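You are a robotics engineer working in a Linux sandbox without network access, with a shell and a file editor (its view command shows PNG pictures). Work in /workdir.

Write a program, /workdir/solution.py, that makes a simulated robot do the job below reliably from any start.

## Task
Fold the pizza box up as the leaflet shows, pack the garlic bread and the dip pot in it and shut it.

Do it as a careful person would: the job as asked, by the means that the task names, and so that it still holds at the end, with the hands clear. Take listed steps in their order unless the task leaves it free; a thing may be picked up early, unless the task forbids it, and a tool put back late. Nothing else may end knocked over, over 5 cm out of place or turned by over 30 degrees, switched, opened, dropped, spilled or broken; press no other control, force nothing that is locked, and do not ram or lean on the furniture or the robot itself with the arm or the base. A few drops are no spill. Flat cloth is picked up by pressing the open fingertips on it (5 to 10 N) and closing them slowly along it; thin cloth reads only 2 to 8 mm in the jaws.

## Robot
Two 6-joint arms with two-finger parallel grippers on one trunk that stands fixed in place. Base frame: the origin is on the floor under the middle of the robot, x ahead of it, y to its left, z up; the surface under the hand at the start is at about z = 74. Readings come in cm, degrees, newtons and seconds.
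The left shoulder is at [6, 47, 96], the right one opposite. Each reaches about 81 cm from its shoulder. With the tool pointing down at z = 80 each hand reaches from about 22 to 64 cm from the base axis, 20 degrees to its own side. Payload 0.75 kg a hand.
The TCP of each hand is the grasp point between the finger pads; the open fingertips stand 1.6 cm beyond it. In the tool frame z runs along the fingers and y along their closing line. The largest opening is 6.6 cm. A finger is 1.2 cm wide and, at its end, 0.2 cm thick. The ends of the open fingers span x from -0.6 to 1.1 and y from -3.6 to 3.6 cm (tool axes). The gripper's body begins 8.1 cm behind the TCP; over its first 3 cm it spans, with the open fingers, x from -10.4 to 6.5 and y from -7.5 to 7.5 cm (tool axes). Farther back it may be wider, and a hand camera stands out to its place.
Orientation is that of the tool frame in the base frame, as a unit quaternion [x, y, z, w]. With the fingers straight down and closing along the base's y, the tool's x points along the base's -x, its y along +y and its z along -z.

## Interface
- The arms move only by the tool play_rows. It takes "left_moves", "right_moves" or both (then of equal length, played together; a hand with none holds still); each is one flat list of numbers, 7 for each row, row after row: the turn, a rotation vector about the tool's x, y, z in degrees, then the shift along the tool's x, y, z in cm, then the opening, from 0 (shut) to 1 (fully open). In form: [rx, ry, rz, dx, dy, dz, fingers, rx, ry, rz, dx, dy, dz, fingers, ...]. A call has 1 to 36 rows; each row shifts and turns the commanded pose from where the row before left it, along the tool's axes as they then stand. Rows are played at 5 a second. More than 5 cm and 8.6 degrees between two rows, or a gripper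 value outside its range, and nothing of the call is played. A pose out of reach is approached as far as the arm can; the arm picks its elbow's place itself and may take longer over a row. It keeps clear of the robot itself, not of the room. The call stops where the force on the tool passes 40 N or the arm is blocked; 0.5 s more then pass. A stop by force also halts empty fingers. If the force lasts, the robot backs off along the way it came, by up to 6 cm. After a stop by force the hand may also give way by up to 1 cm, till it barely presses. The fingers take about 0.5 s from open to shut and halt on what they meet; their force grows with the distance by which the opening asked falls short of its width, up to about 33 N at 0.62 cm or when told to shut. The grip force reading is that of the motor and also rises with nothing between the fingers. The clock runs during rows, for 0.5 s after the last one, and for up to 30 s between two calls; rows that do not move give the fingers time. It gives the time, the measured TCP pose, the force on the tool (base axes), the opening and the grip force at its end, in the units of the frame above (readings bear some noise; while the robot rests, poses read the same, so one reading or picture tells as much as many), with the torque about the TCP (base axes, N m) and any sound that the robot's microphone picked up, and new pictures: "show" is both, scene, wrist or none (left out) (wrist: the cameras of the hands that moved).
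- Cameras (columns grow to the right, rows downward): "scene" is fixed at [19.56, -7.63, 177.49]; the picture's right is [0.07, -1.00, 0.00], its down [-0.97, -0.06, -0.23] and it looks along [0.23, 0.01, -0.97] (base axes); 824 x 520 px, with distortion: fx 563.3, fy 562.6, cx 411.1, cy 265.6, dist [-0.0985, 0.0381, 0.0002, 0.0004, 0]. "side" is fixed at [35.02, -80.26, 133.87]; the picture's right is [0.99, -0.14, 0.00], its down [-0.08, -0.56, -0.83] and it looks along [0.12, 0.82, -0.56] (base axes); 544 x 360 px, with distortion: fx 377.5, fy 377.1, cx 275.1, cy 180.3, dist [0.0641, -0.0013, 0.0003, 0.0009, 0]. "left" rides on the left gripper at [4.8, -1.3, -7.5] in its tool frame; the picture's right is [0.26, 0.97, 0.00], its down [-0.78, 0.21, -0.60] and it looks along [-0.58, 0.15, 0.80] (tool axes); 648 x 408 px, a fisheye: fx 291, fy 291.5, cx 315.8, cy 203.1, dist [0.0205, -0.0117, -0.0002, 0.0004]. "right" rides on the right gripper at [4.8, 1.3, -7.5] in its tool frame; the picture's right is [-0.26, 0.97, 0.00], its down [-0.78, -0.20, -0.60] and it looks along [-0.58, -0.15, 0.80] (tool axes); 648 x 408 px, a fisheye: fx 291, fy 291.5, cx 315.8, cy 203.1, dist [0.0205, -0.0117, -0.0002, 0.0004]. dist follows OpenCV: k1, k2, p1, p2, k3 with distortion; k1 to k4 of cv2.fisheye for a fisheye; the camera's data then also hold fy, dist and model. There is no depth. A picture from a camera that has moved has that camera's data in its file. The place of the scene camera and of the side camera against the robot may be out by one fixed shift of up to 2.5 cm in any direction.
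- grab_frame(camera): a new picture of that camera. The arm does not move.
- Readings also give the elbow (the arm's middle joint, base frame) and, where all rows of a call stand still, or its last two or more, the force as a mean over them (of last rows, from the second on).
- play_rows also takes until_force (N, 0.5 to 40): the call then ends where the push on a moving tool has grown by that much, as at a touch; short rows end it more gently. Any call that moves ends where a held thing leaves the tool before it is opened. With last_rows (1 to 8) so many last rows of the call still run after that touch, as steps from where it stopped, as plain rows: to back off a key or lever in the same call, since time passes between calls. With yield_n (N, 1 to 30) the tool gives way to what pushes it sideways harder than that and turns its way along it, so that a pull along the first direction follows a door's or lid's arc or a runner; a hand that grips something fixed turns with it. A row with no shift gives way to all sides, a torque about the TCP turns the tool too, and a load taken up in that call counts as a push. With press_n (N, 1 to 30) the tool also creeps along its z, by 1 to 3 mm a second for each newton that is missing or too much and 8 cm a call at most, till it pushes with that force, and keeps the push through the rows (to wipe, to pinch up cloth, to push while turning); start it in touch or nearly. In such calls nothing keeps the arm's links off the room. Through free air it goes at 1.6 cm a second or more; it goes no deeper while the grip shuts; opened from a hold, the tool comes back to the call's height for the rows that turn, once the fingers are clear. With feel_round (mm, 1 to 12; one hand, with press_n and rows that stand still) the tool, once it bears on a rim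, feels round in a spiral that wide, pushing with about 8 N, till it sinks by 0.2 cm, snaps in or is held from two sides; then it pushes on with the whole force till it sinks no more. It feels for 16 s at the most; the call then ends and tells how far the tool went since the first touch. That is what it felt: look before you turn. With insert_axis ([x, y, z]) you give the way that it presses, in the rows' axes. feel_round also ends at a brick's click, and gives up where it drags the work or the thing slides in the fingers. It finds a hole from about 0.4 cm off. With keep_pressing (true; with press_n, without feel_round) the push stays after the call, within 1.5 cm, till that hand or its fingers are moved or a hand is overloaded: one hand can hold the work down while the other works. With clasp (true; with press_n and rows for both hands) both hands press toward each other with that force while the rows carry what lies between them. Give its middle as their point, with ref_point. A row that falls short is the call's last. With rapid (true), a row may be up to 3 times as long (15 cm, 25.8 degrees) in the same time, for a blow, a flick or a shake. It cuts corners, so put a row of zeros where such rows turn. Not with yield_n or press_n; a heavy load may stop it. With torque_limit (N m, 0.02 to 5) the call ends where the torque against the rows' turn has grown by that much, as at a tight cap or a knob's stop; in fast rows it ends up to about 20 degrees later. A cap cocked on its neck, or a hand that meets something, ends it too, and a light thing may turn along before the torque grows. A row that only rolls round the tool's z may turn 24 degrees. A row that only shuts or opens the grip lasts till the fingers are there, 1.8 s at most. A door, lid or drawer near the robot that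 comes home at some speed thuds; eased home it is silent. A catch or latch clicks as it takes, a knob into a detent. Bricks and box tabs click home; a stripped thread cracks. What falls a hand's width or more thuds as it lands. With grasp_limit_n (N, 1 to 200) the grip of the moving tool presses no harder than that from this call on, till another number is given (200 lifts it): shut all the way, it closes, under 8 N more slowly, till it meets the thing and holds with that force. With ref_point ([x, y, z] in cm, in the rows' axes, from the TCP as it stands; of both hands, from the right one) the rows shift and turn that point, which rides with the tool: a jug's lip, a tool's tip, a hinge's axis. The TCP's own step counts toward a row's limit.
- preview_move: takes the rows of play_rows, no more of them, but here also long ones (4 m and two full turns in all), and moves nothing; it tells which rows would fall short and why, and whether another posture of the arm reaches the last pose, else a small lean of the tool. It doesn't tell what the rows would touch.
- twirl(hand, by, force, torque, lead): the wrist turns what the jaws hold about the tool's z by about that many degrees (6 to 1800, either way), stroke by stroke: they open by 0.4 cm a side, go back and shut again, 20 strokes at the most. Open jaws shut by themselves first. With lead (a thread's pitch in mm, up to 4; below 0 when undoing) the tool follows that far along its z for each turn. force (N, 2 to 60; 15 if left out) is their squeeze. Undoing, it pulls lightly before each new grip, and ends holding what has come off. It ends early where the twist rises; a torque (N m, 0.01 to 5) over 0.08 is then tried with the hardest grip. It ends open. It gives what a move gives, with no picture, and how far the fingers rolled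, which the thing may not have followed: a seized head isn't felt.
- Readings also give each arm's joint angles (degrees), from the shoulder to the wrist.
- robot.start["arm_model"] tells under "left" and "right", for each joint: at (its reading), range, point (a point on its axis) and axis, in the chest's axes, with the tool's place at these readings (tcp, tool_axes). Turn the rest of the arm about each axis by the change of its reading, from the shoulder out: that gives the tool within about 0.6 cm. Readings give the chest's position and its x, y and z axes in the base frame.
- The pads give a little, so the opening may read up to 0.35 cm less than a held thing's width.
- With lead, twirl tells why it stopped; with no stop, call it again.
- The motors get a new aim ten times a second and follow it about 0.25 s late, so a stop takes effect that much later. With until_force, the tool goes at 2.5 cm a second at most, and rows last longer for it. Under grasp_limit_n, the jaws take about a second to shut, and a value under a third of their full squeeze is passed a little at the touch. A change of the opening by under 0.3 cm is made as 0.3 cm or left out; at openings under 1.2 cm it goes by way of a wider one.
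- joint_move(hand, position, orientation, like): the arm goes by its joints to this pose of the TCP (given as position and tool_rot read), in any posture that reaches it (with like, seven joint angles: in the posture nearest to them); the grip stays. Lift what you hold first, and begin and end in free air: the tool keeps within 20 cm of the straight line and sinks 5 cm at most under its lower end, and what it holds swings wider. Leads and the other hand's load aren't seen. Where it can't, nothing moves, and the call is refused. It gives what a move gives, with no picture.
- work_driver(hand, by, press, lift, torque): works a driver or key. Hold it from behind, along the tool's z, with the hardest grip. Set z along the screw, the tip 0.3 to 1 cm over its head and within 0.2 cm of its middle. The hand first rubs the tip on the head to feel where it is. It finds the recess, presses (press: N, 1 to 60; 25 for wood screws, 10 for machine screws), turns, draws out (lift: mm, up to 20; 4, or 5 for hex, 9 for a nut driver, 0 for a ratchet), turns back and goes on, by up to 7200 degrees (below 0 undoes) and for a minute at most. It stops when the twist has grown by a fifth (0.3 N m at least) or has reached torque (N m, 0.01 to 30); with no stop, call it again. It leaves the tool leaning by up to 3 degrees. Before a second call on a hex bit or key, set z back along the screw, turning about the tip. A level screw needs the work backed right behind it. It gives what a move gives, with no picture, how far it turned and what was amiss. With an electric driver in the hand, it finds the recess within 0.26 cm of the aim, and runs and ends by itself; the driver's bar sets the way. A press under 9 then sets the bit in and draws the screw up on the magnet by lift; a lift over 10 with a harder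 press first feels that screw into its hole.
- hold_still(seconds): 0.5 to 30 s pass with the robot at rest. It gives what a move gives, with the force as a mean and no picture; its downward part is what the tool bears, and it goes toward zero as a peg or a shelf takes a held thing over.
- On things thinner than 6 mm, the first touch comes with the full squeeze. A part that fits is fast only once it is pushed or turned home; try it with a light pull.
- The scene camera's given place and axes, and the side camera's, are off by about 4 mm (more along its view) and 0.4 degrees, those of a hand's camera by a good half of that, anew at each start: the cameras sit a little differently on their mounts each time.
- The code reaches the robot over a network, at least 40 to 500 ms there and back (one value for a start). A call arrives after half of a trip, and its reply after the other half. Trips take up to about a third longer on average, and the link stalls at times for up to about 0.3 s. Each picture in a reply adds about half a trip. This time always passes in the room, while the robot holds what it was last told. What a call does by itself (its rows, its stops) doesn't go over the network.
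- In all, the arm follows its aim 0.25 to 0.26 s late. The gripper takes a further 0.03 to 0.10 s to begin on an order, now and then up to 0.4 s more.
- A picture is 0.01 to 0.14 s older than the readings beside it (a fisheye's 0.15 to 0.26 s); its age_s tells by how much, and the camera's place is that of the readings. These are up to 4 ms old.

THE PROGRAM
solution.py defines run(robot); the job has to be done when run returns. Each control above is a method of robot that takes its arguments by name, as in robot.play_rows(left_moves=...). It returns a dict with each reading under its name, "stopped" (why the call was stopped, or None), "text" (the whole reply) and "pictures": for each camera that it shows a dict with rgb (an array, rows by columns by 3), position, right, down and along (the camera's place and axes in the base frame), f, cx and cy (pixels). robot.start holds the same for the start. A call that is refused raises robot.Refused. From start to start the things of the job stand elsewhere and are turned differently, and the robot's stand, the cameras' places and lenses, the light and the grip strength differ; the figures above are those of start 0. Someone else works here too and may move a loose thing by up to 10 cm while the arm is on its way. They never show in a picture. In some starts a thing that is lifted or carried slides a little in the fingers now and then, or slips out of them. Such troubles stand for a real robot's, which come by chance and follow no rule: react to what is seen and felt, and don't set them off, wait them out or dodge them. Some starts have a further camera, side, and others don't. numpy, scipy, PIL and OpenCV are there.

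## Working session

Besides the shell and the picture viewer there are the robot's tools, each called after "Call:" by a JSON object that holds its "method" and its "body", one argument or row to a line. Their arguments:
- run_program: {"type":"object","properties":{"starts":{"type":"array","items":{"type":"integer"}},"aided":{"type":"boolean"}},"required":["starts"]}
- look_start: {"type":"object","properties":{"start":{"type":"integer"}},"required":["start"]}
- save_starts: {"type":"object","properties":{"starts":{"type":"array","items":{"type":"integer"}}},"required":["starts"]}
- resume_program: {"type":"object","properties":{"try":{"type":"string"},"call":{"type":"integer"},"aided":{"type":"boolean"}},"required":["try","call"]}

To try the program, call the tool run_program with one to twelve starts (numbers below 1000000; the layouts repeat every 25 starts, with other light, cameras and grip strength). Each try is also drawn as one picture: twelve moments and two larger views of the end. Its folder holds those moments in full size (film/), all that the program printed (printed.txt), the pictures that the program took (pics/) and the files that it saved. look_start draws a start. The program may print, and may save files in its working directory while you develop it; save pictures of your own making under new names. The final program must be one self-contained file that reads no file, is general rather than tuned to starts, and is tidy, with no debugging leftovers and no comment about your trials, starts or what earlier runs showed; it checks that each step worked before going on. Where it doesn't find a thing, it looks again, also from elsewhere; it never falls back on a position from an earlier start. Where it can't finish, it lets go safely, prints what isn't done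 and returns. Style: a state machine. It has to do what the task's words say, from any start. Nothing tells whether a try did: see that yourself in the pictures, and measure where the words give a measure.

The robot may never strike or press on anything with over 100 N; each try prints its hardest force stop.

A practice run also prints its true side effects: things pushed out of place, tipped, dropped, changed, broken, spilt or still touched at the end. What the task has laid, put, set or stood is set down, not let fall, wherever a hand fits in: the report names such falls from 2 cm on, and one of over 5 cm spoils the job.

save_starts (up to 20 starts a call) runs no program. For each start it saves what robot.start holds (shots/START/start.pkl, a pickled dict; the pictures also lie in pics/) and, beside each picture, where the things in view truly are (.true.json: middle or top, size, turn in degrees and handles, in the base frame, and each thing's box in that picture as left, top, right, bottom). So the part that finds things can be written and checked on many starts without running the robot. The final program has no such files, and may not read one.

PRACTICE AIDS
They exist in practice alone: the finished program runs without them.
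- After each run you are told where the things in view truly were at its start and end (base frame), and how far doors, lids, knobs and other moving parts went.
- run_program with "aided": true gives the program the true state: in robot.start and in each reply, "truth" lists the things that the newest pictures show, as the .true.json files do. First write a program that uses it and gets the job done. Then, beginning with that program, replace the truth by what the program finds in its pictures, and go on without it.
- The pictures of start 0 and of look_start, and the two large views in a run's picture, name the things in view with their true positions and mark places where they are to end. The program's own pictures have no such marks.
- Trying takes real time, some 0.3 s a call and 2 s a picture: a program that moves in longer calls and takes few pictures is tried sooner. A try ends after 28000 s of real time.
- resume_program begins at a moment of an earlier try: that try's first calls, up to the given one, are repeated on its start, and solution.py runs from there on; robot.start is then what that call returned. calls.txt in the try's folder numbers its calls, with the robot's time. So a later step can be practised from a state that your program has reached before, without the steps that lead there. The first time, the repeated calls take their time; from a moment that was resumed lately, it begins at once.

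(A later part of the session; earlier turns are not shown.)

```bash
cd /workdir && cat src/g_job.py
```

```text
# ---------------------------------------------------------------- the job

SQUEEZE = {"garlic bread": 4, "dip pot": 8}
CARRIER = {"garlic bread": "left", "dip pot": "right"}
FRONT_CHAIN = ("front", "top", "inner")


class Job(Hands):
    """The state machine. A state is a method that does a step, checks it, and names the next state."""

    def look(self, **ranges):
        """Find the box anew; the creases named may stand anywhere within their ranges."""
        return self.eyes.look({name.replace("_", " "): span for name, span in ranges.items()})

    # -------- before folding

    def survey(self):
        for arm in self.rig.arms.values():
            self.rig.jump(arm, self.aside(arm))
        self.eyes.survey()
        self.together({arm: arm.across(arm.goal, self.aside(arm)) for arm in self.rig.arms.values()}, free=True)
        return "make_room"

    def make_room(self):
        """Lay the bread and the pot aside if the blank or the hands need their place."""
        for name, hand in CARRIER.items():
            arm = self.rig.arms[hand]
            x, y = (self.eyes.find(name).outline() * [1, arm.side, 0]).min(0)[:2]
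            if not (y > 36 if arm is self.fore else y > 56 or (x > 49 and y > 39)):
                self.carry(name, np.array([56, arm.side * 46, TABLE]), -X, 4)
                self.travel(arm, self.aside(arm))
        return "position"

    def position(self):
        goal = self.station(39, -8, -18)
        for _ in range(7):
            off = goal - self.look().place
            if np.linalg.norm(off[:2]) < 1.2 and abs(off[2]) < 4:
                self.stand_back()
                return "sides"
            place = self.box.place + off * [1, 1, 1.25] / max(1, abs(off[2]) / 30)
            self.slide(place)
            self.eyes.expect((place + self.box.place) / 2, np.abs(place - self.box.place) / 2)
        raise Failed("the blank does not slide into reach")

    # -------- sides and ears

    def sides(self):
        for name in ("far", "near"):
            if self.box.angles[name + " side"] < 80:
                self.fold_side(name)
        return "ears"

    def fold_side(self, name):
        sign, side = SIDES[name], name + " side"
        arm, v, away, outward = (self.fore, 1.5, 48, 8) if sign > 0 else (self.aft, 3.0, 40, 0)
        holder = self.other(arm)
        self.stand(holder, self.box.at(0, v), leaning(31, polar(away, self.own(holder), -sign * self.box.U)[0], -self.box.U), 17)
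        box = self.look()
        for attempt in range(14):
            out, R, angle = sign * box.U, leaning(25, self.own(arm), -box.U), box.angles[side]
            height = 8 if attempt == 0 or angle > 15 else 2
            if angle < 6:
                push = (12, 9, 13, 10)[attempt % 4]
                self.pry(arm, peg(R, -out), box.at(sign * 9.17, v - sign * 0.7), out, 4.87, push, 8, 36, height)
                box = self.eyes.look({side: (0, 30)})
            else:
                finger = peg(turn(cross(Z, out) * outward) @ R, -out)
                self.sweep(arm, finger, box.at(sign * 9.17, v - sign * 6), out, 4.87, angle, 152, 6, 12, height)
                box = self.eyes.look({side: (0, 110), name + " front ear": (-60, 5), name + " back ear": (-60, 5)})
            if box.angles[side] > 80:
                self.stand_back()
                self.look()
                return
        raise Failed(f"the {side} does not come up")

    def ears(self):
        for name in SIDES:
            for end in ("back", "front"):
                for upto in (150, 158, None):
                    if self.box.angles[f"{name} {end} ear"] > 72:
                        break
                    if not upto:
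                        raise Failed(f"the {name} {end} ear does not stay in")
                    self.fold_ear(name, end, upto)
        return "hook"

    def fold_ear(self, name, end, upto):
        sign, way, ear = SIDES[name], 1 if end == "back" else -1, f"{name} {end} ear"
        arm = self.aft if way > 0 else self.fore
        holder = self.other(arm)
        place = (34, 2 - 2 * way, -10) if sign > 0 else (40, -3 - 3 * way, -10 if way > 0 else 0)
        self.haul(holder, self.side_grip(holder, sign, -5.8 * way), self.station(*place))
        box = self.eyes.look({name + " side": (80, 100)})

        def at(angle, pull):
            along, round_ = polar(angle, way * box.V, -sign * box.U)
            point = box.at(sign * 9.17, way * 9.32, 2.7) + 4.2 * along
            R = tool_axes(-Z + along * (along @ self.relief(arm, point)), sign * along)
            return Pose(point + 0.3 * pull * round_, R, 0.9, 1.5 * pull * round_)

        last = self.fork(arm, at, np.clip(box.angles[ear], -20, 80), upto, Z, 8)
        self.go(arm, last.but(5 * Z))
        self.let_go(holder)
        self.stand_back()
        self.eyes.look({ear: (-50, 110), name + " side": (70, 105)})

    # -------- the front wall

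    def hook(self):
        """Crease the top of the front wall, so that one hand can roll it over the ears."""
        if self.box.angles["top"] > 50:
            return "front_wall"
        self.haul(self.aft, self.side_grip(self.aft, 1, 2), self.station(35.5, 2.5, 0))
        self.let_go(self.aft)
        box = self.look()
        if box.angles["top"] < 20:
            self.stand(self.aft, box.at(0, 0), leaning(25, box.V, -box.U), 17)
            self.loosen(self.fore, "inner", -19.97, ("front",), 0.8, (8, 10, 6), 5, 40)
            self.bend_top()
        self.stand(self.aft, self.box.at(0, 2), leaning(27, self.box.V, -self.box.U), 17)
        box = self.look(front=(0, 20), top=(0, 60))
        finger = peg(leaning(25, 0.15 * box.U - box.V, -box.U), box.V)
        self.sweep(self.fore, finger, box.at(0, -14.55), -box.V, 5.42, box.angles["front"] + box.angles["top"], 130, 4, 5, 2)
        if self.look(front=(0, 25), top=(0, 100)).angles["top"] < 50:
            raise Failed("the top of the front wall does not take its crease")
        return "front_wall"

    def loosen(self, arm, panel, v, creases, enough, pushes, pull, upto):
        """Pry up an end of the blank till its edge stays off the table."""
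        box, way = self.look(), np.sign(v)
        for attempt in range(8):
            if box.on(panel, [0, v, -CARD / 2])[2] > TABLE + enough:
                return
            out = way * box.V
            self.pry(arm, pad(leaning(8, out, -box.U), -out, 3.2), box.at(0, way * 9.65), out, abs(v) - 9.65,
                     pushes[attempt % len(pushes)], pull, upto, 8 if attempt == 0 else 2)
            box = self.eyes.look({crease: (0, 22) for crease in creases})
        raise Failed("an end of the blank does not come off the table")

    def bend_top(self):
        box = self.box
        R = leaning(35, 0.15 * box.U - box.V, -box.U)
        _, v, height = box.local(box.on("inner", [0, -19.97, 0]))
        self.travel(self.fore, pad(R, box.V, 2.6)(box.at(0, v - 1.2, 0.5)), 2)
        self.go(self.fore, pad(R, box.V, 2.6)(box.at(0, v + 0.6 * (min(height, 2) - 0.5), 0.25)), step=0.5)
        self.rig.settle(self.fore)
        self.stand(self.aft, box.at(0, -12.4), leaning(35, box.V, -box.U), 17)
        box = self.look(front=(0, 5), top=(0, 15))

        def at(angle, pull=0):
            along, round_ = polar(angle, -box.V, Z)
            finger = pad(R, box.V, np.interp(angle, [10, 55], [2.6, 1.6]))
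            return finger(box.at(0, -14.55) + 4.8 * along, pull * (round_ - 0.6 * along))

        self.go(self.fore, *[at(a, 7) for a in range(6, 36, 5)], *[at(a, 5) for a in range(40, 71, 6)])
        self.dwell(3)
        self.go(self.fore, at(55), at(40), at(30).but(-1.5 * box.V), step=1.2)

    def front_wall(self):
        self.stand(self.aft, self.box.at(0, 5.5), leaning(27, self.box.V, -self.box.U))
        if self.look().angles["front"] < 35:
            self.raise_front()
            if self.look(front=(0, 70)).angles["front"] < 35:
                raise Failed("the front wall does not come up")
        self.roll_over()
        clicked = self.work_tabs_home()
        self.let_go(self.fore)
        self.stand_back()
        angles = self.look(front=(35, 95), top=(60, 105), inner=(0, 105)).angles
        if angles["front"] < 80 or not (clicked or angles["top"] + angles["inner"] > 170):
            raise Failed("the tabs of the inner wall are not in their slots")
        return "back_wall"

    def raise_front(self):
        box = self.box
        finger = peg(leaning(38, 0.15 * box.U - box.V, -box.U), box.V)

        def at(angle, pull=0, off=0):
            along, round_ = polar(angle, -box.V, Z)
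            point = (box.at(0, -9.65 - off, 0.15) + np.interp(angle, [20, 50], [5.0, 4.0]) * along
                     - np.interp(angle, [20, 50, 90], [0.3, 0.6, 0.15]) * round_)
            return finger(point, pull * (round_ - np.interp(angle, [20, 60], [1.2, 0]) * along))

        self.travel(self.fore, at(6, 0, 3.2).but(0.3 * Z), 7)
        self.go(self.fore, at(6, 0, 1), at(6), at(6, 2), *[at(a, 5) for a in range(10, 46, 5)], step=0.6)
        self.go(self.fore, *[at(a, 5) for a in range(48, 89, 5)])
        self.dwell(5)
        self.go(self.fore, *[at(a) for a in (80, 70, 60, 50)], at(45, 0, 1.5), step=1.2)

    def straddle(self, v, height, lean, width, force=NO_PUSH):
        """The fore hand astride the front wall, given by the tip of its outer finger."""
        box = self.box
        R = tool_axes(-Z + tan(lean) * box.V + np.interp(lean, [10, 30], [0.12, -0.1]) * box.U, -box.U)
        return pad(R, box.V, width)(box.at(0, v, height), force)

    def roll_over(self):
        """The outer finger holds the wall upright while the inner one turns the inner wall down."""
        box, arm = self.box, self.fore
        front, top, inner = (box.angles[name] for name in FRONT_CHAIN)

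        def contact(front, top, inner, radius):
            return box.local(box.but(front=front, top=top, inner=inner).on("inner", [0, -15.24 - radius, -CARD / 2]))[1:]

        def span(point, outer_height, force):
            dv, dh = point - [-9.8, min(outer_height, point[1])]
            return self.straddle(-9.8, point[1] - dh, np.degrees(np.arctan2(dh, dv)), np.hypot(dv, dh), force)

        lean, top = 38, min(top + 4, 90)
        width = (contact(90, top, inner, 1.9)[0] + 9.8) / cos(lean)
        rising = [self.straddle(*(contact(a, top, inner, 1.9) - width * np.array([cos(lean), sin(lean)])), lean, width, push * box.V)
                  for a, push in zip(np.linspace(front, 90, 7), (0, 2, 3, 4, 4, 4, 4))]
        self.travel(arm, rising[0].but(0.6 * Z - 1.5 * box.V), 8)
        self.go(arm, *rising, step=1)
        held = box.local(rising[-1].tip)[2] - width / 2 * sin(lean)
        self.go(arm, *[span(contact(90, top + t * (92 - top), inner, 1.9 + 1.8 * t), held + t * (3.4 - held), 3 * box.V - 4 * t * Z)
                       for t in np.linspace(0.2, 1, 5)], step=0.5, swing=3)
        for angles in ((10, 20, 30), (40, 50, 60)):
            self.go(arm, *[span(contact(90, 92, max(a, inner), 3.7), 3.4, 3 * cos(a) * box.V - 6 * cos(a) * Z) for a in angles], step=0.4, swing=3)
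        self.go(arm, self.straddle(-9.9, 0.6, 0, 3.1), step=0.3)

    def work_tabs_home(self):
        """Squeeze the double wall and rock it: the tabs creep over the floor till they click into their slots."""
        arm, self.rig.heard = self.fore, ""
        squeeze = arm.goal.but(width=0, force=NO_PUSH)
        self.go(arm, squeeze, squeeze, squeeze)
        for lean in (4, 12, 4, -4) * 8:
            if "click" in self.rig.heard:
                break
            pose = self.straddle(-9.8, 0.6, lean, arm.width, -6 * self.box.V).but(width=0)
            self.go(arm, pose, pose)
        pose = self.straddle(-9.8, 0.6, 0, arm.width).but(width=0)
        self.go(arm, pose, pose)
        return "click" in self.rig.heard

    # -------- the lid

    def back_wall(self):
        box = self.box
        self.stand(self.fore, box.at(0, 2), leaning(25, -box.V, -box.U), 14)
        self.loosen(self.aft, "flap", 37.02, ("back", "lid"), 1.0, (9, 7, 11), 1.5, 32)
        box = self.box
        finger = pad(leaning(35, box.V, -box.U), -box.V, 2.0)

        def at(back, lid):
            raised = box.but(back=back, lid=lid)
            if back + lid > 55:
                return finger(raised.on("flap", [0, 35, -CARD / 2]))
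            point = raised.on("flap", [0, 37.02, -CARD / 2]) - 2 * polar(55, box.V, Z)[0]
            return finger(point + max(0.0, TABLE + 0.3 - point[2]) * polar(55, box.V, Z)[0])

        back, lid = box.angles["back"], box.angles["lid"]
        self.travel(self.aft, at(back, lid).but(2.5 * box.V), 2)
        self.go(self.aft, at(back, lid), *[at(a, min(11, lid + a - back)) for a in np.linspace(back + 3, 92, 14)])
        self.dwell(5)
        down = [at(a, 0) for a in np.linspace(85, 40, 5)]
        self.go(self.aft, *down, down[-1].but(3 * box.V + 3 * Z))
        angles = self.look(back=(0, 70), lid=(0, 25)).angles
        if angles["back"] + angles["lid"] < 20:
            raise Failed("the back wall does not come up")
        self.haul(self.fore, self.front_grip, self.station(38.5, -1, 3))
        self.let_go(self.fore)
        return "wings"

    def see_lid(self, **ranges):
        angles = self.box.angles
        return self.look(back=(angles["back"] - 20, angles["back"] + 12), lid=(angles["lid"] - 10, angles["lid"] + 10), **ranges)

    def wings(self):
        box = self.see_lid()
        self.stand(self.fore, box.at(0, 4), leaning(25, -box.V, -box.U), 14)
        for name in ("far", "near"):
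            wing = name + " wing"
            for attempt in range(5):
                angle = self.see_lid(**({name + "_wing": (0, 125)} if attempt else {})).angles[wing]
                if angle > 90:
                    break
                if attempt == 4:
                    raise Failed(f"the {wing} does not stay in")
                (self.fork_wing if angle < 55 else self.crush_wing)(name)
                self.stand_back(self.aft)
        return "flap"

    def fork_wing(self, name):
        box, sign = self.box, SIDES[name]
        across, up, normal = box.frame("lid")[0].T

        def at(angle, pull):
            along, round_ = polar(angle, sign * across, normal)
            slope = np.interp(along @ box.U, [-1, -0.7, 0, 1], [0, 0.22, 0.7, 0.12])
            point = box.on("lid", [sign * 8.7, 28.8, 0]) + (3.2 - 1.5 * slope) * along
            return Pose(point + 0.25 * pull * round_, tool_axes(-up - slope * along, along), 0.6, pull * round_)

        last = self.fork(self.aft, at, box.angles[name + " wing"], 148, up, box.height() + 4, 5)
        self.go(self.aft, last.but(5 * up))

    def crush_wing(self, name):
        """Squeeze a half folded wing flat on the lid, so that it springs back to a little over square."""
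        box, sign, arm = self.box, SIDES[name], self.aft
        across, up, normal = box.frame("lid")[0].T
        out = sign * across

        def at(angle, extra=0.0, push=0.0):
            edge = 4.1 * polar(angle, out, normal)[0]
            roll = np.interp(angle, [60, 90, 130], [38, 28, 0])
            closing = polar(roll, normal, out)[0]
            width = (edge @ normal + 0.3) / cos(roll)
            point = box.on("lid", [sign * 8.7, 28.6, 0]) + edge + np.interp(angle, [100, 130, 165], [0, -0.3, 0.3]) * out
            return Pose(point + (0.15 - width / 2) * closing, tool_axes(-up, (box.U @ closing) * closing - box.U),
                        min(OPENING, width + extra), -push * out)

        start = box.angles[name + " wing"]
        self.travel(arm, at(start, 1.6).but(9 * up), box.height() + 4)
        self.go(arm, at(start, 1.6), at(start, 0.5))
        self.go(arm, *[at(a, 0, 3) for a in [*np.linspace(start, 170, 11), 170]], step=0.6, swing=4)
        self.dwell(7)
        self.go(arm, at(160), at(150), at(140), at(130), at(120, 0.5), at(110, 1), at(105, 1.3), step=1)
        self.go(arm, arm.goal.but(9 * up), free=True)

    def flap(self):
        """The flap is left springy: its push on the inner wall keeps the lid shut."""
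        for _ in range(3):
            box = self.box
            if box.angles["flap"] > 35:
                self.stand_back()
                return "pack"
            _, up, normal = box.frame("lid")[0].T

            def at(angle, _):
                along = polar(angle, up, normal)[0]
                return Pose(box.on("lid", [0, 32.87, 0]) + 1.2 * along, tool_axes(-along, -box.U), 0.6)

            last = self.fork(self.aft, at, box.angles["flap"], 100, up, box.height() + 4, 3)
            self.go(self.aft, last.but(-5 * last.R[:, 2]))
            self.stand_back(self.aft)
            self.see_lid(flap=(0, 80))
        raise Failed("the flap does not take its crease")

    # -------- the bread and the pot

    def grasp_for(self, arm, thing, place, way):
        """Tool axes for taking a thing and for setting it down lengthwise along 'way', leaning that way."""
        def strain(point, R):
            q, stretch = arm.posture(Pose(point, R, 0))
            return (max(0, stretch - 52) ** 2 + max(0, 22 - stretch) ** 2 + max(0, 28 - q[4]) + max(0, q[4] - 100)
                    + max(0, abs(q[5]) - 150))

        best = (np.inf,)
        for end in thing.ends():
            for lean, tip in itertools.product((0, 10, 20, 30), (0, -6, 6, -12, 12)):
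                R = turn(end * tip) @ leaning(lean, end, end)
                S = turn(Z * np.degrees(np.arctan2(cross(end, way)[2], end @ way))) @ R
                cost = strain(thing.centre, R) + strain(place, S) + 0.05 * lean + 0.05 * tip ** 2 + abs(arm.posture(Pose(thing.centre, R, 0))[0][5]) / 200
                best = min(best, (cost, R, S), key=lambda choice: choice[0])
        return best[1:]

    def carry(self, name, place, way, height):
        """Take a thing, carry it at the height and set it down."""
        arm = self.rig.arms[CARRIER[name]]
        thing = self.eyes.find(name)
        for _ in range(4):
            R, S = self.grasp_for(arm, thing, place, way)
            grasp = Pose(thing.centre + (0.25 + 0.52 * abs(R[2, 0]) + 3.3 * abs(R[2, 1])) * Z, R, OPENING)
            self.travel(arm, grasp.but(5 * Z), self.box.height() + 5)
            self.rig.settle(arm)
            thing, before = self.eyes.find(name, arm), thing
            if thing.distance(before) < 0.3:
                break
        else:
            raise Failed(f"the {name} does not stay in its place")
        self.go(arm, grasp.but(2 * Z), grasp, step=1)
        self.go(arm, *[grasp.but(width=0)] * 7, grasp_limit_n=SQUEEZE[name])
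        if arm.width < 3.5:
            raise Failed(f"the {name} is not in the fingers")
        down = Pose(place + (grasp.tip[2] - TABLE) * Z, S, 0)
        self.go(arm, *self.over(arm, down.but(1.5 * Z), height), free=True, carrying=True)
        self.go(arm, down, down.but(-0.1 * Z), step=0.5, carrying=True)
        free = down.but(width=min(OPENING, arm.width + 1.2))
        self.go(arm, free, free, free, free.but(8 * Z), grasp_limit_n=FULL_GRIP)

    def pack(self):
        for name in ("dip pot", "garlic bread"):
            arm = self.rig.arms[CARRIER[name]]
            box = self.see_lid()
            if not self.packed(name):
                spot = box.at(3.3, 0, CARD) + 3.5 * self.own(arm) if name == "dip pot" else box.at(-2.8, 0.3, CARD)
                self.carry(name, spot, self.own(arm), 7.5 if arm is self.fore else box.height() + 3)
                self.stand_back()
                if not self.packed(name):
                    raise Failed(f"the {name} does not lie in the box")
        return "shut"

    def packed(self, name):
        u, v, _ = np.abs(self.box.local(self.eyes.find(name).outline())).max(0)
        return u < 7.8 and v < 8.5

    # -------- shutting

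    def shut(self):
        box, fore, aft = self.see_lid(), self.fore, self.aft
        stop = peg(leaning(50, -box.V, -box.U), box.V)
        self.travel(fore, stop(box.at(0, -10.6, 3.3)), 9)
        self.go(fore, stop(box.at(0, -9.9, 3.3)), step=0.4)

        def at(back, lid, radius, lean, width=SHUT):
            R = leaning(lean, box.V, -box.U)
            point = box.but(back=back, lid=lid).on("lid", [0, 14.55 + radius, -0.27])
            return Pose(point - R[:, 1] * np.sign(R[2, 1]) * (width / 2 + 0.1), R, width)

        back, lid = box.angles["back"], box.angles["lid"]
        under = at(back, lid, 16.5, 50).but(-1.6 * Z)
        self.travel(aft, under.but(5 * box.V + Z), box.height() + 4)
        self.go(aft, under)
        self.go(aft, *[at(*step) for step in ((back + 10, lid, 16, 50), (55, 5, 16, 48), (75, 14, 14, 45), (85, 25, 9, 45),
                                              (90, 40, 5.5, 42, 4), (90, 55, 5.2, 40, OPENING), (90, 68, 5.2, 37, OPENING))], step=1.2)
        self.look(back=(80, 95), lid=(55, 80))
        self.tuck()
        self.stand_back()
        self.dwell(3)
        angles = self.look(back=(20, 95), lid=(20, 100), flap=(40, 100)).angles
        if angles["back"] < 80 or angles["back"] + angles["lid"] < 172:
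            raise Failed("the lid does not stay shut")
        return "done"

    def tuck(self):
        """The aft hand bears down on the lid's hinge while the fore hand pushes the flap in behind the front wall."""
        box, fore, aft = self.box, self.fore, self.aft
        R = leaning(33, box.V, -box.U)
        finger = peg(leaning(22, -box.V, -box.U), box.V)

        def bear(height, force=0):
            return Pose(box.at(0, 9.85, height - OPENING * sin(33)) + R[:, 1] * np.sign(R[2, 1]) * OPENING / 2, R, OPENING, -force * Z)

        self.go(aft, bear(7.0), step=0.5)
        clear = fore.goal.but(-2.5 * box.V)
        self.go(fore, clear, *fore.across(clear, finger(box.at(0, -13, 6.2))), free=True)
        self.rig.settle(fore)
        self.go(fore, *[finger(box.at(0, v, 6.2), push * box.V) for v, push in ((-11, 1), (-10, 3), (-9, 4), (-8.4, 5))], step=0.5)
        for height, force in ((6.4, 4), (6.0, 8), (5.6, 12), (5.3, 14)):
            self.together({fore: [finger(box.at(0, -8.4, 5.5), 5 * box.V)], aft: [bear(height, force)]}, step=0.3)
        self.go(fore, finger(box.at(0, -11, 5.6)), step=1)
        self.go(aft, bear(5.2, 14))
        self.dwell(6)
        self.go(aft, bear(5.7), bear(7.7).but(box.V), step=0.4)

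    # -------- running the states

    def recover(self):
        """Let go, lift the hands clear and look at everything anew."""
        self.rig.relax()
        arms = self.rig.arms.values()
        self.together({arm: [arm.goal.but(width=min(OPENING, arm.width + 1.5))] * 3 for arm in arms if arm.goal.width < SHUT}
                      or {arm: [arm.goal] for arm in arms}, grasp_limit_n=FULL_GRIP)
        self.together({arm: [arm.goal.but(-6 * arm.goal.R[:, 2])] for arm in arms})
        self.stand_back()
        self.eyes.look(None)

    def run(self, state="survey"):
        setbacks = collections.Counter()
        while state != "done":
            try:
                state = getattr(self, state)()
            except Failed as trouble:
                setbacks[state] += 1
                print(f"{state}: {trouble}")
                self.recover()
                if setbacks[state] > 2:
                    return
```

```bash
cd /workdir && cat dev/aid.py mk.sh sh.sh vis.py o12.py dry.py; ls runs | tail -5; ls runs/099_start0
```

```text
# ---- dev tools (practice only)
import pickle, glob, time, sys, os
np.set_printoptions(precision=1, suppress=True, linewidth=200)
DETAIL=open('detail.txt','w',buffering=1)
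def det(*a): print(*a,file=DETAIL)
class Spy:
    def __init__(s,r): s.r=r; s.n=0; s.truth={t['name']:t for t in r.start.get('truth') or []}; s.Refused=r.Refused; s.start=r.start; s.time=0; s.last=r.start; s.seen=set()
    def __getattr__(s,a):
        f=getattr(s.r,a)
        def call(**k):
            s.n+=1; r=f(**k); s.time=r.get('time',s.time)
            if 'left_position' in r: s.last=r
            s.truth.update({t['name']:t for t in r.get('truth') or []})
            if r.get('stopped'): det('   STOP',s.n,r['stopped'][:110])
            for l in r['text'].split('\n'):
                if any(w in l for w in('sound','heard','click','thud')): det('   SOUND',s.n,l[:120])
                elif a!='preview_move' and not re.match(r'(time|left_|right_|left joints|right joints|taken|chest|picture|truth|stop|$)',l) and l[:25] not in s.seen: s.seen.add(l[:25]); det('   TEXT',s.n,l[:260])
            return r
        return call
def _make(n): return object.__new__(globals()[n])
class Pk(pickle.Pickler):
    def persistent_id(s,o): return 'make' if o is _make else 'spy' if isinstance(o,Spy) else None
    def reducer_override(s,o):
        n=type(o).__name__
        if not isinstance(o,type) and globals().get(n) is type(o) and type(o).__module__==Spy.__module__: return _make,(n,),o.__dict__
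        return NotImplemented
def ckpt(job,name):
    spy=job.rig.robot
    with open(f'ck_{name}.pkl','wb') as f: Pk(f).dump((spy.n,spy.truth,job))
    det('CKPT',name,spy.n)
def unpickle(path,spy=None):
    class U(pickle.Unpickler):
        def persistent_load(s,i): return _make if i=='make' else spy
    return U(open(path,'rb')).load()
def load(robot,run,name):
    spy=Spy(robot); spy.n,spy.truth,job=unpickle(glob.glob(f'/workdir/runs/{run}*/ck_{name}.pkl')[0],spy)
    return job
def short(k): return ''.join(w[0] for w in k.split()) if ' ' in k else k
def brief(b): return ' '.join(f"{short(k)}={v:.0f}" for k,v in b.angles.items() if abs(v)>.9)+' @%.1f,%.1f,%.0f'%tuple(b.place)
def true_box(eyes):
    T=eyes.rig.robot.truth; b=T['pizza box']; c=np.array(b['centre'][:2]); yaw=(b['yaw']+90)%360-90
    if 'pizza box lid' in T and abs(T['pizza box back wall']['now'])<20:
        d=np.array(T['pizza box lid']['centre'][:2])-c; a=(np.degrees(np.arctan2(-d[0],d[1]))+90)%360-90
        if abs(a-yaw)<.8: yaw=a
    box=Box([*(c+eyes.shift),yaw]); m=box.V[1]>0; ang={}
    for k,n in {'front wall':'front','wall top':'top','inner wall':'inner','back wall':'back','lid':'lid','lid flap':'flap'}.items():
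        if 'pizza box '+k in T: ang[n]=T['pizza box '+k]['now']
    for lr,nf in (('left','near' if m else 'far'),('right','far' if m else 'near')):
        for k,n in (('side','side'),('front ear','front ear'),('back ear','back ear'),('lid wing','wing')):
            if f'pizza box {lr} {k}' in T: ang[f'{nf} {n}']=T[f'pizza box {lr} {k}']['now']
    return Box(box.place,ang)
def true_thing(eyes,name):
    t=eyes.rig.robot.truth[name]; return Thing(name,np.r_[np.array(t['centre'][:2])+eyes.shift,t['foot_top_z'][0]],t['yaw'])
SHOTS=[]; PICS=True
_picture=Rig.picture
def picture(s,camera):
    p=s.robot.grab_frame(camera=camera)['pictures'][camera]
    SHOTS.append((s.robot.n,camera,{k:v for k,v in p.items() if k!='rgb'},{a.name:(a.q,a.width) for a in s.arms.values()}))
    return View(camera,p,s.arms.get(camera))
Rig.picture=picture
def record(eyes,**k):
    k.update(n=eyes.rig.robot.n,shots=list(SHOTS),truth=dict(eyes.rig.robot.truth),errors=eyes.errors); SHOTS.clear()
    if eyes.box is not None: b=true_box(eyes); k.update(true=(b.place,b.angles),shift=eyes.shift)
    with open('looks.pkl','ab') as f: pickle.dump(k,f)
class TrueEyes(Eyes):
    def survey(s):
        share=Eyes.survey(s); s.shift=s.box.place[:2]-s.rig.robot.truth['pizza box']['centre'][:2]
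        det('cal',share,s.shift,*[np.round(s.errors[h][6:],1) for h in HANDS]); record(s,kind='survey',place=s.box.place); return share
    def look(s,ranges):
        if PICS:
            for c in s.rig.cameras: s.rig.picture(c)
        record(s,kind='look',ranges=ranges,prior=(s.box.place,s.box.angles),doubt=s.doubt,where=caller()); s.doubt=np.zeros(3)
        s.box=true_box(s); return s.box
    def find(s,name,arm=None):
        if PICS: s.rig.picture(arm.name if arm else 'scene')
        record(s,kind='find',name=name,arm=arm and arm.name,where=caller()); return true_thing(s,name)
def caller(skip=('go','together','dwell','<lambda>','look','see_lid','find','note','travel')):
    f=sys._getframe(2)
    while f.f_code.co_name in skip: f=f.f_back
    return f.f_code.co_name
def info(arm): return f"d{arm.posture(arm.now())[1]:.0f}p{arm.q[4]:.0f}"
STATES=('survey','make_room','position','sides','ears','hook','front_wall','back_wall','wings','flap','pack','shut')
class DevJob(Job):
    shown={}; stop_at=None
    def note(s,arms=(),tag=None):
        if s.eyes.box is None: return
        spy=s.rig.robot; b=true_box(s.eyes); ch={k:v for k,v in b.angles.items() if abs(v-s.shown.get(k,0))>1.2}; s.shown={**s.shown,**ch}
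        det(spy.n,tag or caller(),*[f"{a.name[0]}{np.round((a.now().tip-a.goal.tip)@b.axes,1)} F{np.linalg.norm(spy.last[a.name+'_contact_force']):.0f} {info(a)}"+(f' w{a.width:.1f}' if a.goal.width not in(SHUT,OPENING) else '') for a in arms],
              ' '.join(f"{short(k)}={v:.0f}" for k,v in ch.items()),'@%.1f,%.1f,%.0f'%tuple(b.place))
    def together(s,paths,**k):
        try: Job.together(s,paths,**k)
        finally: s.note(() if k.get('free') else paths)
    def dwell(s,t): Job.dwell(s,t); s.note((),'dwelt')
def wrap(name):
    def state(s):
        spy=s.rig.robot; s.count=getattr(s,'count',{}); k=s.count[name]=s.count.get(name,0)+1
        if name==s.stop_at: return 'done'
        ckpt(s,name+(str(k) if k>1 else '')); n=spy.n; s.tries=[]
        try: return getattr(Job,name)(s)
        finally:
            b=true_box(s.eyes); ch={k:v for k,v in b.angles.items() if abs(v-s.__dict__.get('told',{}).get(k,0))>5}; s.told={**s.__dict__.get('told',{}),**ch}
            if name not in('survey','make_room'): print(name,n,' '.join(s.tries),'|',' '.join(f"{short(k)}={v:.0f}" for k,v in ch.items()))
    setattr(DevJob,name,state)
for _n in STATES: wrap(_n)
def tally(name,f):
    def g(s,*a,**k):
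        try: return getattr(Job,name)(s,*a,**k)
        finally: s.tries.append(f(true_box(s.eyes),s))
    setattr(DevJob,name,g)
tally('pry',lambda b,s:'p%.0f'%max([0]+[v for k,v in b.angles.items() if v<35 and 'ear' not in k]))
tally('sweep',lambda b,s:'S'); tally('slide',lambda b,s:'%.0f,%.0f,%.0f'%tuple(b.place)); tally('fork',lambda b,s:'F'); tally('crush_wing',lambda b,s:'C')
def fresh(robot,eyes=TrueEyes):
    rig=Rig(Spy(robot)); return DevJob(rig,eyes(rig))
#!/bin/bash
# usage: mk.sh 'python code of run()'
cd /workdir; cat src/[a-g]_*.py dev/aid.py > solution.py; echo "$1" >> solution.py; python3 -m py_compile solution.py
#!/bin/bash
# sh.sh RUN FROM TO : lines of detail.txt between two calls, without the idle ones
awk -v a=$2 -v b=$3 '{n=($1+0>0)?$1+0:(($2+0>0)?$2+0:$3+0)} n>=a && n<=b' /workdir/runs/$1*/detail.txt | grep -v -E '^[0-9]+ [a-z_]+  @|^CKPT' | sed -e 's/\[ */[/g; s/  */ /g; s/\. / /g; s/\.\]/]/g; s/-0 /0 /g' | cut -c1-170
"""exec me: sources + loaders for logged looks"""
import pickle,glob,sys,time
for f in sorted(glob.glob('/workdir/src/[a-e]_*.py')): exec(compile(open(f).read(),f,'exec'))
import common
from common import sheet,label,gam
np.set_printoptions(precision=1,suppress=True,linewidth=200)
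class Run:
    def __init__(s,name):
        s.dir=glob.glob(f'/workdir/runs/{name}*')[0]; s.looks=[]
        with open(s.dir+'/looks.pkl','rb') as f:
            while True:
                try: s.looks.append(pickle.load(f))
                except EOFError: break
        files=sorted((f for f in glob.glob(s.dir+'/pics/*.png') if '/000_' not in f),key=lambda f:int(f.split('/')[-1].split('_')[0])); ns=[x[0] for L in s.looks for x in L['shots']]; s.file=dict(zip(ns,files))
        S=common.start(0); s.arms={n:Arm(n,S) for n in HANDS}
        ck=glob.glob(s.dir+'/ck_*.pkl')
        class U(pickle.Unpickler):
            def persistent_load(u,i): return (lambda n:object.__new__(globals().get(n) or type(n,(),{}))) if i=='make' else None
        job=U(open(ck[0],'rb')).load()[2]
        for n in HANDS: s.arms[n].kin=job.rig.arms[n].kin
    def view(s,shot):
        n,cam,p,arms=shot; p=dict(p,rgb=cv2.imread(s.file[n])[...,::-1].copy())
        assert cam in s.file[n].split('/')[-1]
        for k,(q,w) in arms.items(): s.arms[k].q,s.arms[k].width=q,w
        return View(cam,p,s.arms.get(cam))
    def views(s,L):
        for k in HANDS: s.arms[k].offset=L['errors'][k][6:]
        return [s.view(x) for x in L['shots']]
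    def at(s,n): return min(s.looks,key=lambda L:abs(L['n']-n))
def draw(view,cam,box,scale=1,colour=(0,255,255)):
    im=cv2.resize(gam(view.rgb,.8),None,fx=scale,fy=scale,interpolation=cv2.INTER_CUBIC)
    for n in PANELS:
        c=box.corners(n)
        for a,b in zip(c,np.roll(c,-1,0)):
            for p in cam.project(a+np.linspace(0,1,max(2,int(np.linalg.norm(b-a)*1.5)))[:,None]*(b-a)):
                if abs(p).max()<2000: cv2.circle(im,tuple(np.round((p+.5)*scale-.5).astype(int)),1,colour,-1)
    return im
exec(open('vis.py').read())
r=Run(sys.argv[1]); ims=[]
for n in sys.argv[2].split(','):
    L=r.at(int(n)); box=Box(*L['true'])
    for v in r.views(L):
        if v.name=='side' and len(sys.argv)<4: continue
        cam=v.camera(L['errors'][v.name]); im=draw(v,cam,box)
        if v.name=='scene':
            c=cam.project(box.at(0,8)).astype(int); im=np.pad(im,((200,200),(200,200),(0,0)))[c[1]+200-136:c[1]+200+136,c[0]+200-216:c[0]+200+216]; im=cv2.resize(im,None,fx=1.5,fy=1.5,interpolation=cv2.INTER_CUBIC)
        ims.append(label(im,f"{L['n']} {v.name} {L['where']}"))
sheet(ims,3)
"""dry.py START [v]: kinematic dry run of the whole job with an idealised box."""
import sys,os,pickle,glob,json,numpy as np,collections
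os.makedirs('/tmp/dry',exist_ok=True); os.chdir('/tmp/dry'); sys.path.insert(0,'/workdir'); import common
for f in sorted(glob.glob('/workdir/src/[a-g]_*.py'))+['/workdir/dev/clear.py']: exec(compile(open(f).read(),f,'exec'))
V='v' in sys.argv; seen=set()
def play(s,plans,free,options,carrying=False):
    f=sys._getframe(1); names=[]
    while f.f_code.co_name!='run':
        if f.f_code.co_name not in('move','go','together'): names.append(f"{f.f_code.co_name}:{f.f_lineno}")
        f=f.f_back
    out=[]
    for a,plan in plans.items():
        Q=np.array([a.aim]+[r[1] for r in plan]); d=[a.posture(r[0])[1] for r in plan]
        o=[x for x in s.arms.values() if x is not a][0]
        gap=min(dist(cloud(r[0]),(plans[o][min(i,len(plans[o])-1)][0] if o in plans else o.goal)) for i,r in list(enumerate(plan))[::-3])
        c=np.concatenate([cloud(r[0]) for r in plan[::-2]]); low=c[c[:,2]<85]
        bad=max(d)>55.5 or min(d)<18 or Q[1:,4].min()<19 or Q[1:,4].max()>106 or gap<1.5 or (len(low) and low[:,0].min()<18.5) or np.abs(np.diff(Q,axis=0)).max()>28 or c[:,2].min()<75
        if bad or V: out.append(f"{a.name[0]} d{min(d):.0f}-{max(d):.0f} p{Q[1:,4].min():.0f}-{Q[1:,4].max():.0f} r{Q[1:,5].min():.0f}..{Q[1:,5].max():.0f} dq{np.abs(np.diff(Q,axis=0)).max():.0f} gap{gap:.1f} xmin{low[:,0].min() if len(low) else 99:.0f} zmin{c[:,2].min():.0f}")
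        a.goal,a.aim,a.way,a.sent=plan[-1]; a.q=a.aim; a.width=a.goal.width or 4.8
    if out: print('  ','<'.join(names[:3]),*out)
    s.heard+='click'; return True
def jump(s,a,pose): a.q=a.aim=a.sent=a.joints_for(pose); a.goal=pose
Rig.settle=lambda *a,**k:None; Rig.play=play; Rig.jump=jump; Hands.dwell=lambda s,t:None
class Fake(Eyes):
    def survey(s):
        b=T['pizza box']; s.box=Box([*b['centre'][:2],(b['yaw']+90)%360-90]); s.things={n:Thing(n,[*T[n]['centre'][:2],TABLE],T[n]['yaw']) for n in SIZES}
    def look(s,ranges):
        s.box=Box(s.box.place,s.box.angles|s.next); s.next={}; return s.box
    next={}
    def find(s,name,arm=None): return s.things[name]
def after(name,f):
    g=getattr(Job,name)
    def h(s,*a,**k):
        r=g(s,*a,**k); s.eyes.next={**s.eyes.next,**(f(s,*a) or {})}; return r
    setattr(Job,name,h)
def which(s,out): return 'far side' if out@s.box.U>.9 else 'near side' if out@s.box.U<-.9 else 'front' if out@s.box.V<0 else 'lid'
after('pry',lambda s,arm,f,h,out,*a:{which(s,out):10})
after('sweep',lambda s,arm,f,h,out,*a:{which(s,out):90,which(s,out)[:-4]+'front ear':-30,which(s,out)[:-4]+'back ear':-30} if 'side' in which(s,out) else {'top':68,'front':8})
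after('bend_top',lambda s:{'top':34,'front':0}); after('raise_front',lambda s:{'front':50}); after('work_tabs_home',lambda s:{'front':90,'top':88,'inner':92})
after('fork_wing',lambda s,n:{n+' wing':70}); after('crush_wing',lambda s,n:{n+' wing':99,'back':s.box.angles['back']-7,'lid':s.box.angles['lid']-3}); after('tuck',lambda s:{'back':90,'lid':90,'flap':88})
def ear(s,n,e,u): s.eyes.box=s.box.but(**{f'{n} {e} ear':84})
after('fold_ear',ear); after('fork',lambda s,arm,at,a,upto,*r:{'flap':48} if upto==100 else {})
def slid(s,p): s.eyes.box=Box(p-[0,0,.2*(p[2]-s.box.place[2])]); s.eyes.expect=lambda *a:s.eyes.__dict__.pop('expect')
after('slide',slid)
def carried(s,name,place,way,h): s.eyes.things[name]=Thing(name,place,np.degrees(np.arctan2(way[1],way[0])))
after('carry',carried); _l=Job.loosen
def loosen(s,arm,panel,*a):
    _l(s,arm,panel,*a)
    if panel=='flap': s.eyes.next={'back':34,'lid':9}
Job.loosen=loosen
def rec(s): raise SystemExit
Job.recover=rec
for i in [int(x) for x in sys.argv[1].split(',')]:
    T=common.truth(i); print('START',i)
    if any(n not in T for n in SIZES): continue
    class R: start=common.start(i)
    rig=Rig(R()); job=Job(rig,Fake(rig))
    if len(sys.argv)>2 and sys.argv[2]!='v': setattr(job,sys.argv[2],lambda:'done')
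    try: job.run()
    except SystemExit: pass
097_start1
098_start1
099_start0
099_start4
099_start8
calls.txt
ck_back_wall.pkl
ck_ears.pkl
ck_front_wall.pkl
ck_hook.pkl
ck_make_room.pkl
ck_position.pkl
ck_sides.pkl
ck_sides2.pkl
ck_sides3.pkl
ck_survey.pkl
ck_wings.pkl
ck_wings2.pkl
ck_wings3.pkl
detail.txt
film
film.png
looks.pkl
pics
printed.txt
solution.py
```

```bash
cd /workdir; cat runs/099_start0/printed.txt runs/099_start8/printed.txt runs/099_start4/printed.txt; ls *.png start0/pics
```

```text
position 44 41,-10,-10 40,-9,-16 40,-8,-17 | 
sides 67 p3 p15 S p0 | fs=92 ffe=-39 fbe=-39
sides: the robot stopped
sides 118 p0 p0 p0 p0 p0 p0 S | ns=145 nfe=-24 nbe=-24
sides: the robot stopped
sides 177 S | ns=90
ears 197 F F F F | nfe=86 nbe=86 ffe=84 fbe=88
hook 273 p0 p2 p7 S | front=9 top=70
front_wall 339  | front=90 top=82 inner=97 ffe=90
back_wall 373 p4 | back=29 lid=7
wings 399 F C C C | back=-0 lid=1 fw=73
wings: the robot stopped
wings 452 C | 
wings: the robot stopped
wings 471 C | 
wings: the robot stopped
position 46 42,9,194 41,9,194 40,9,197 | 
sides 69 p3 p12 S p0 p0 p0 p0 p0 S | ns=146 nfe=-26 nbe=-26 fs=92 ffe=-38 fbe=-38
sides: the robot stopped
sides 155 S S S S S S S S S S S S S S | ns=71 nfe=-13 nbe=-12
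sides: the near side does not come up
sides 281 S S S S S S S S S S S S S S | ns=80
sides: the near side does not come up
make_room: the robot stopped
position 46 40,-16,10 40,-10,-14 40,-9,-17 | 
sides 69 p11 S p0 p0 p0 p0 p0 | fs=93 ffe=-42 fbe=-42
sides: the robot stopped
sides 142 p0 p0 p0 p0 S | ns=143 nfe=-19 nbe=-18
sides: the robot stopped
sides 187 S | 
sides: the robot stopped
m1.png

start0/pics:
000_left.json
000_left.png
000_right.json
000_right.png
000_scene.json
000_scene.png
000_side.json
000_side.png
```

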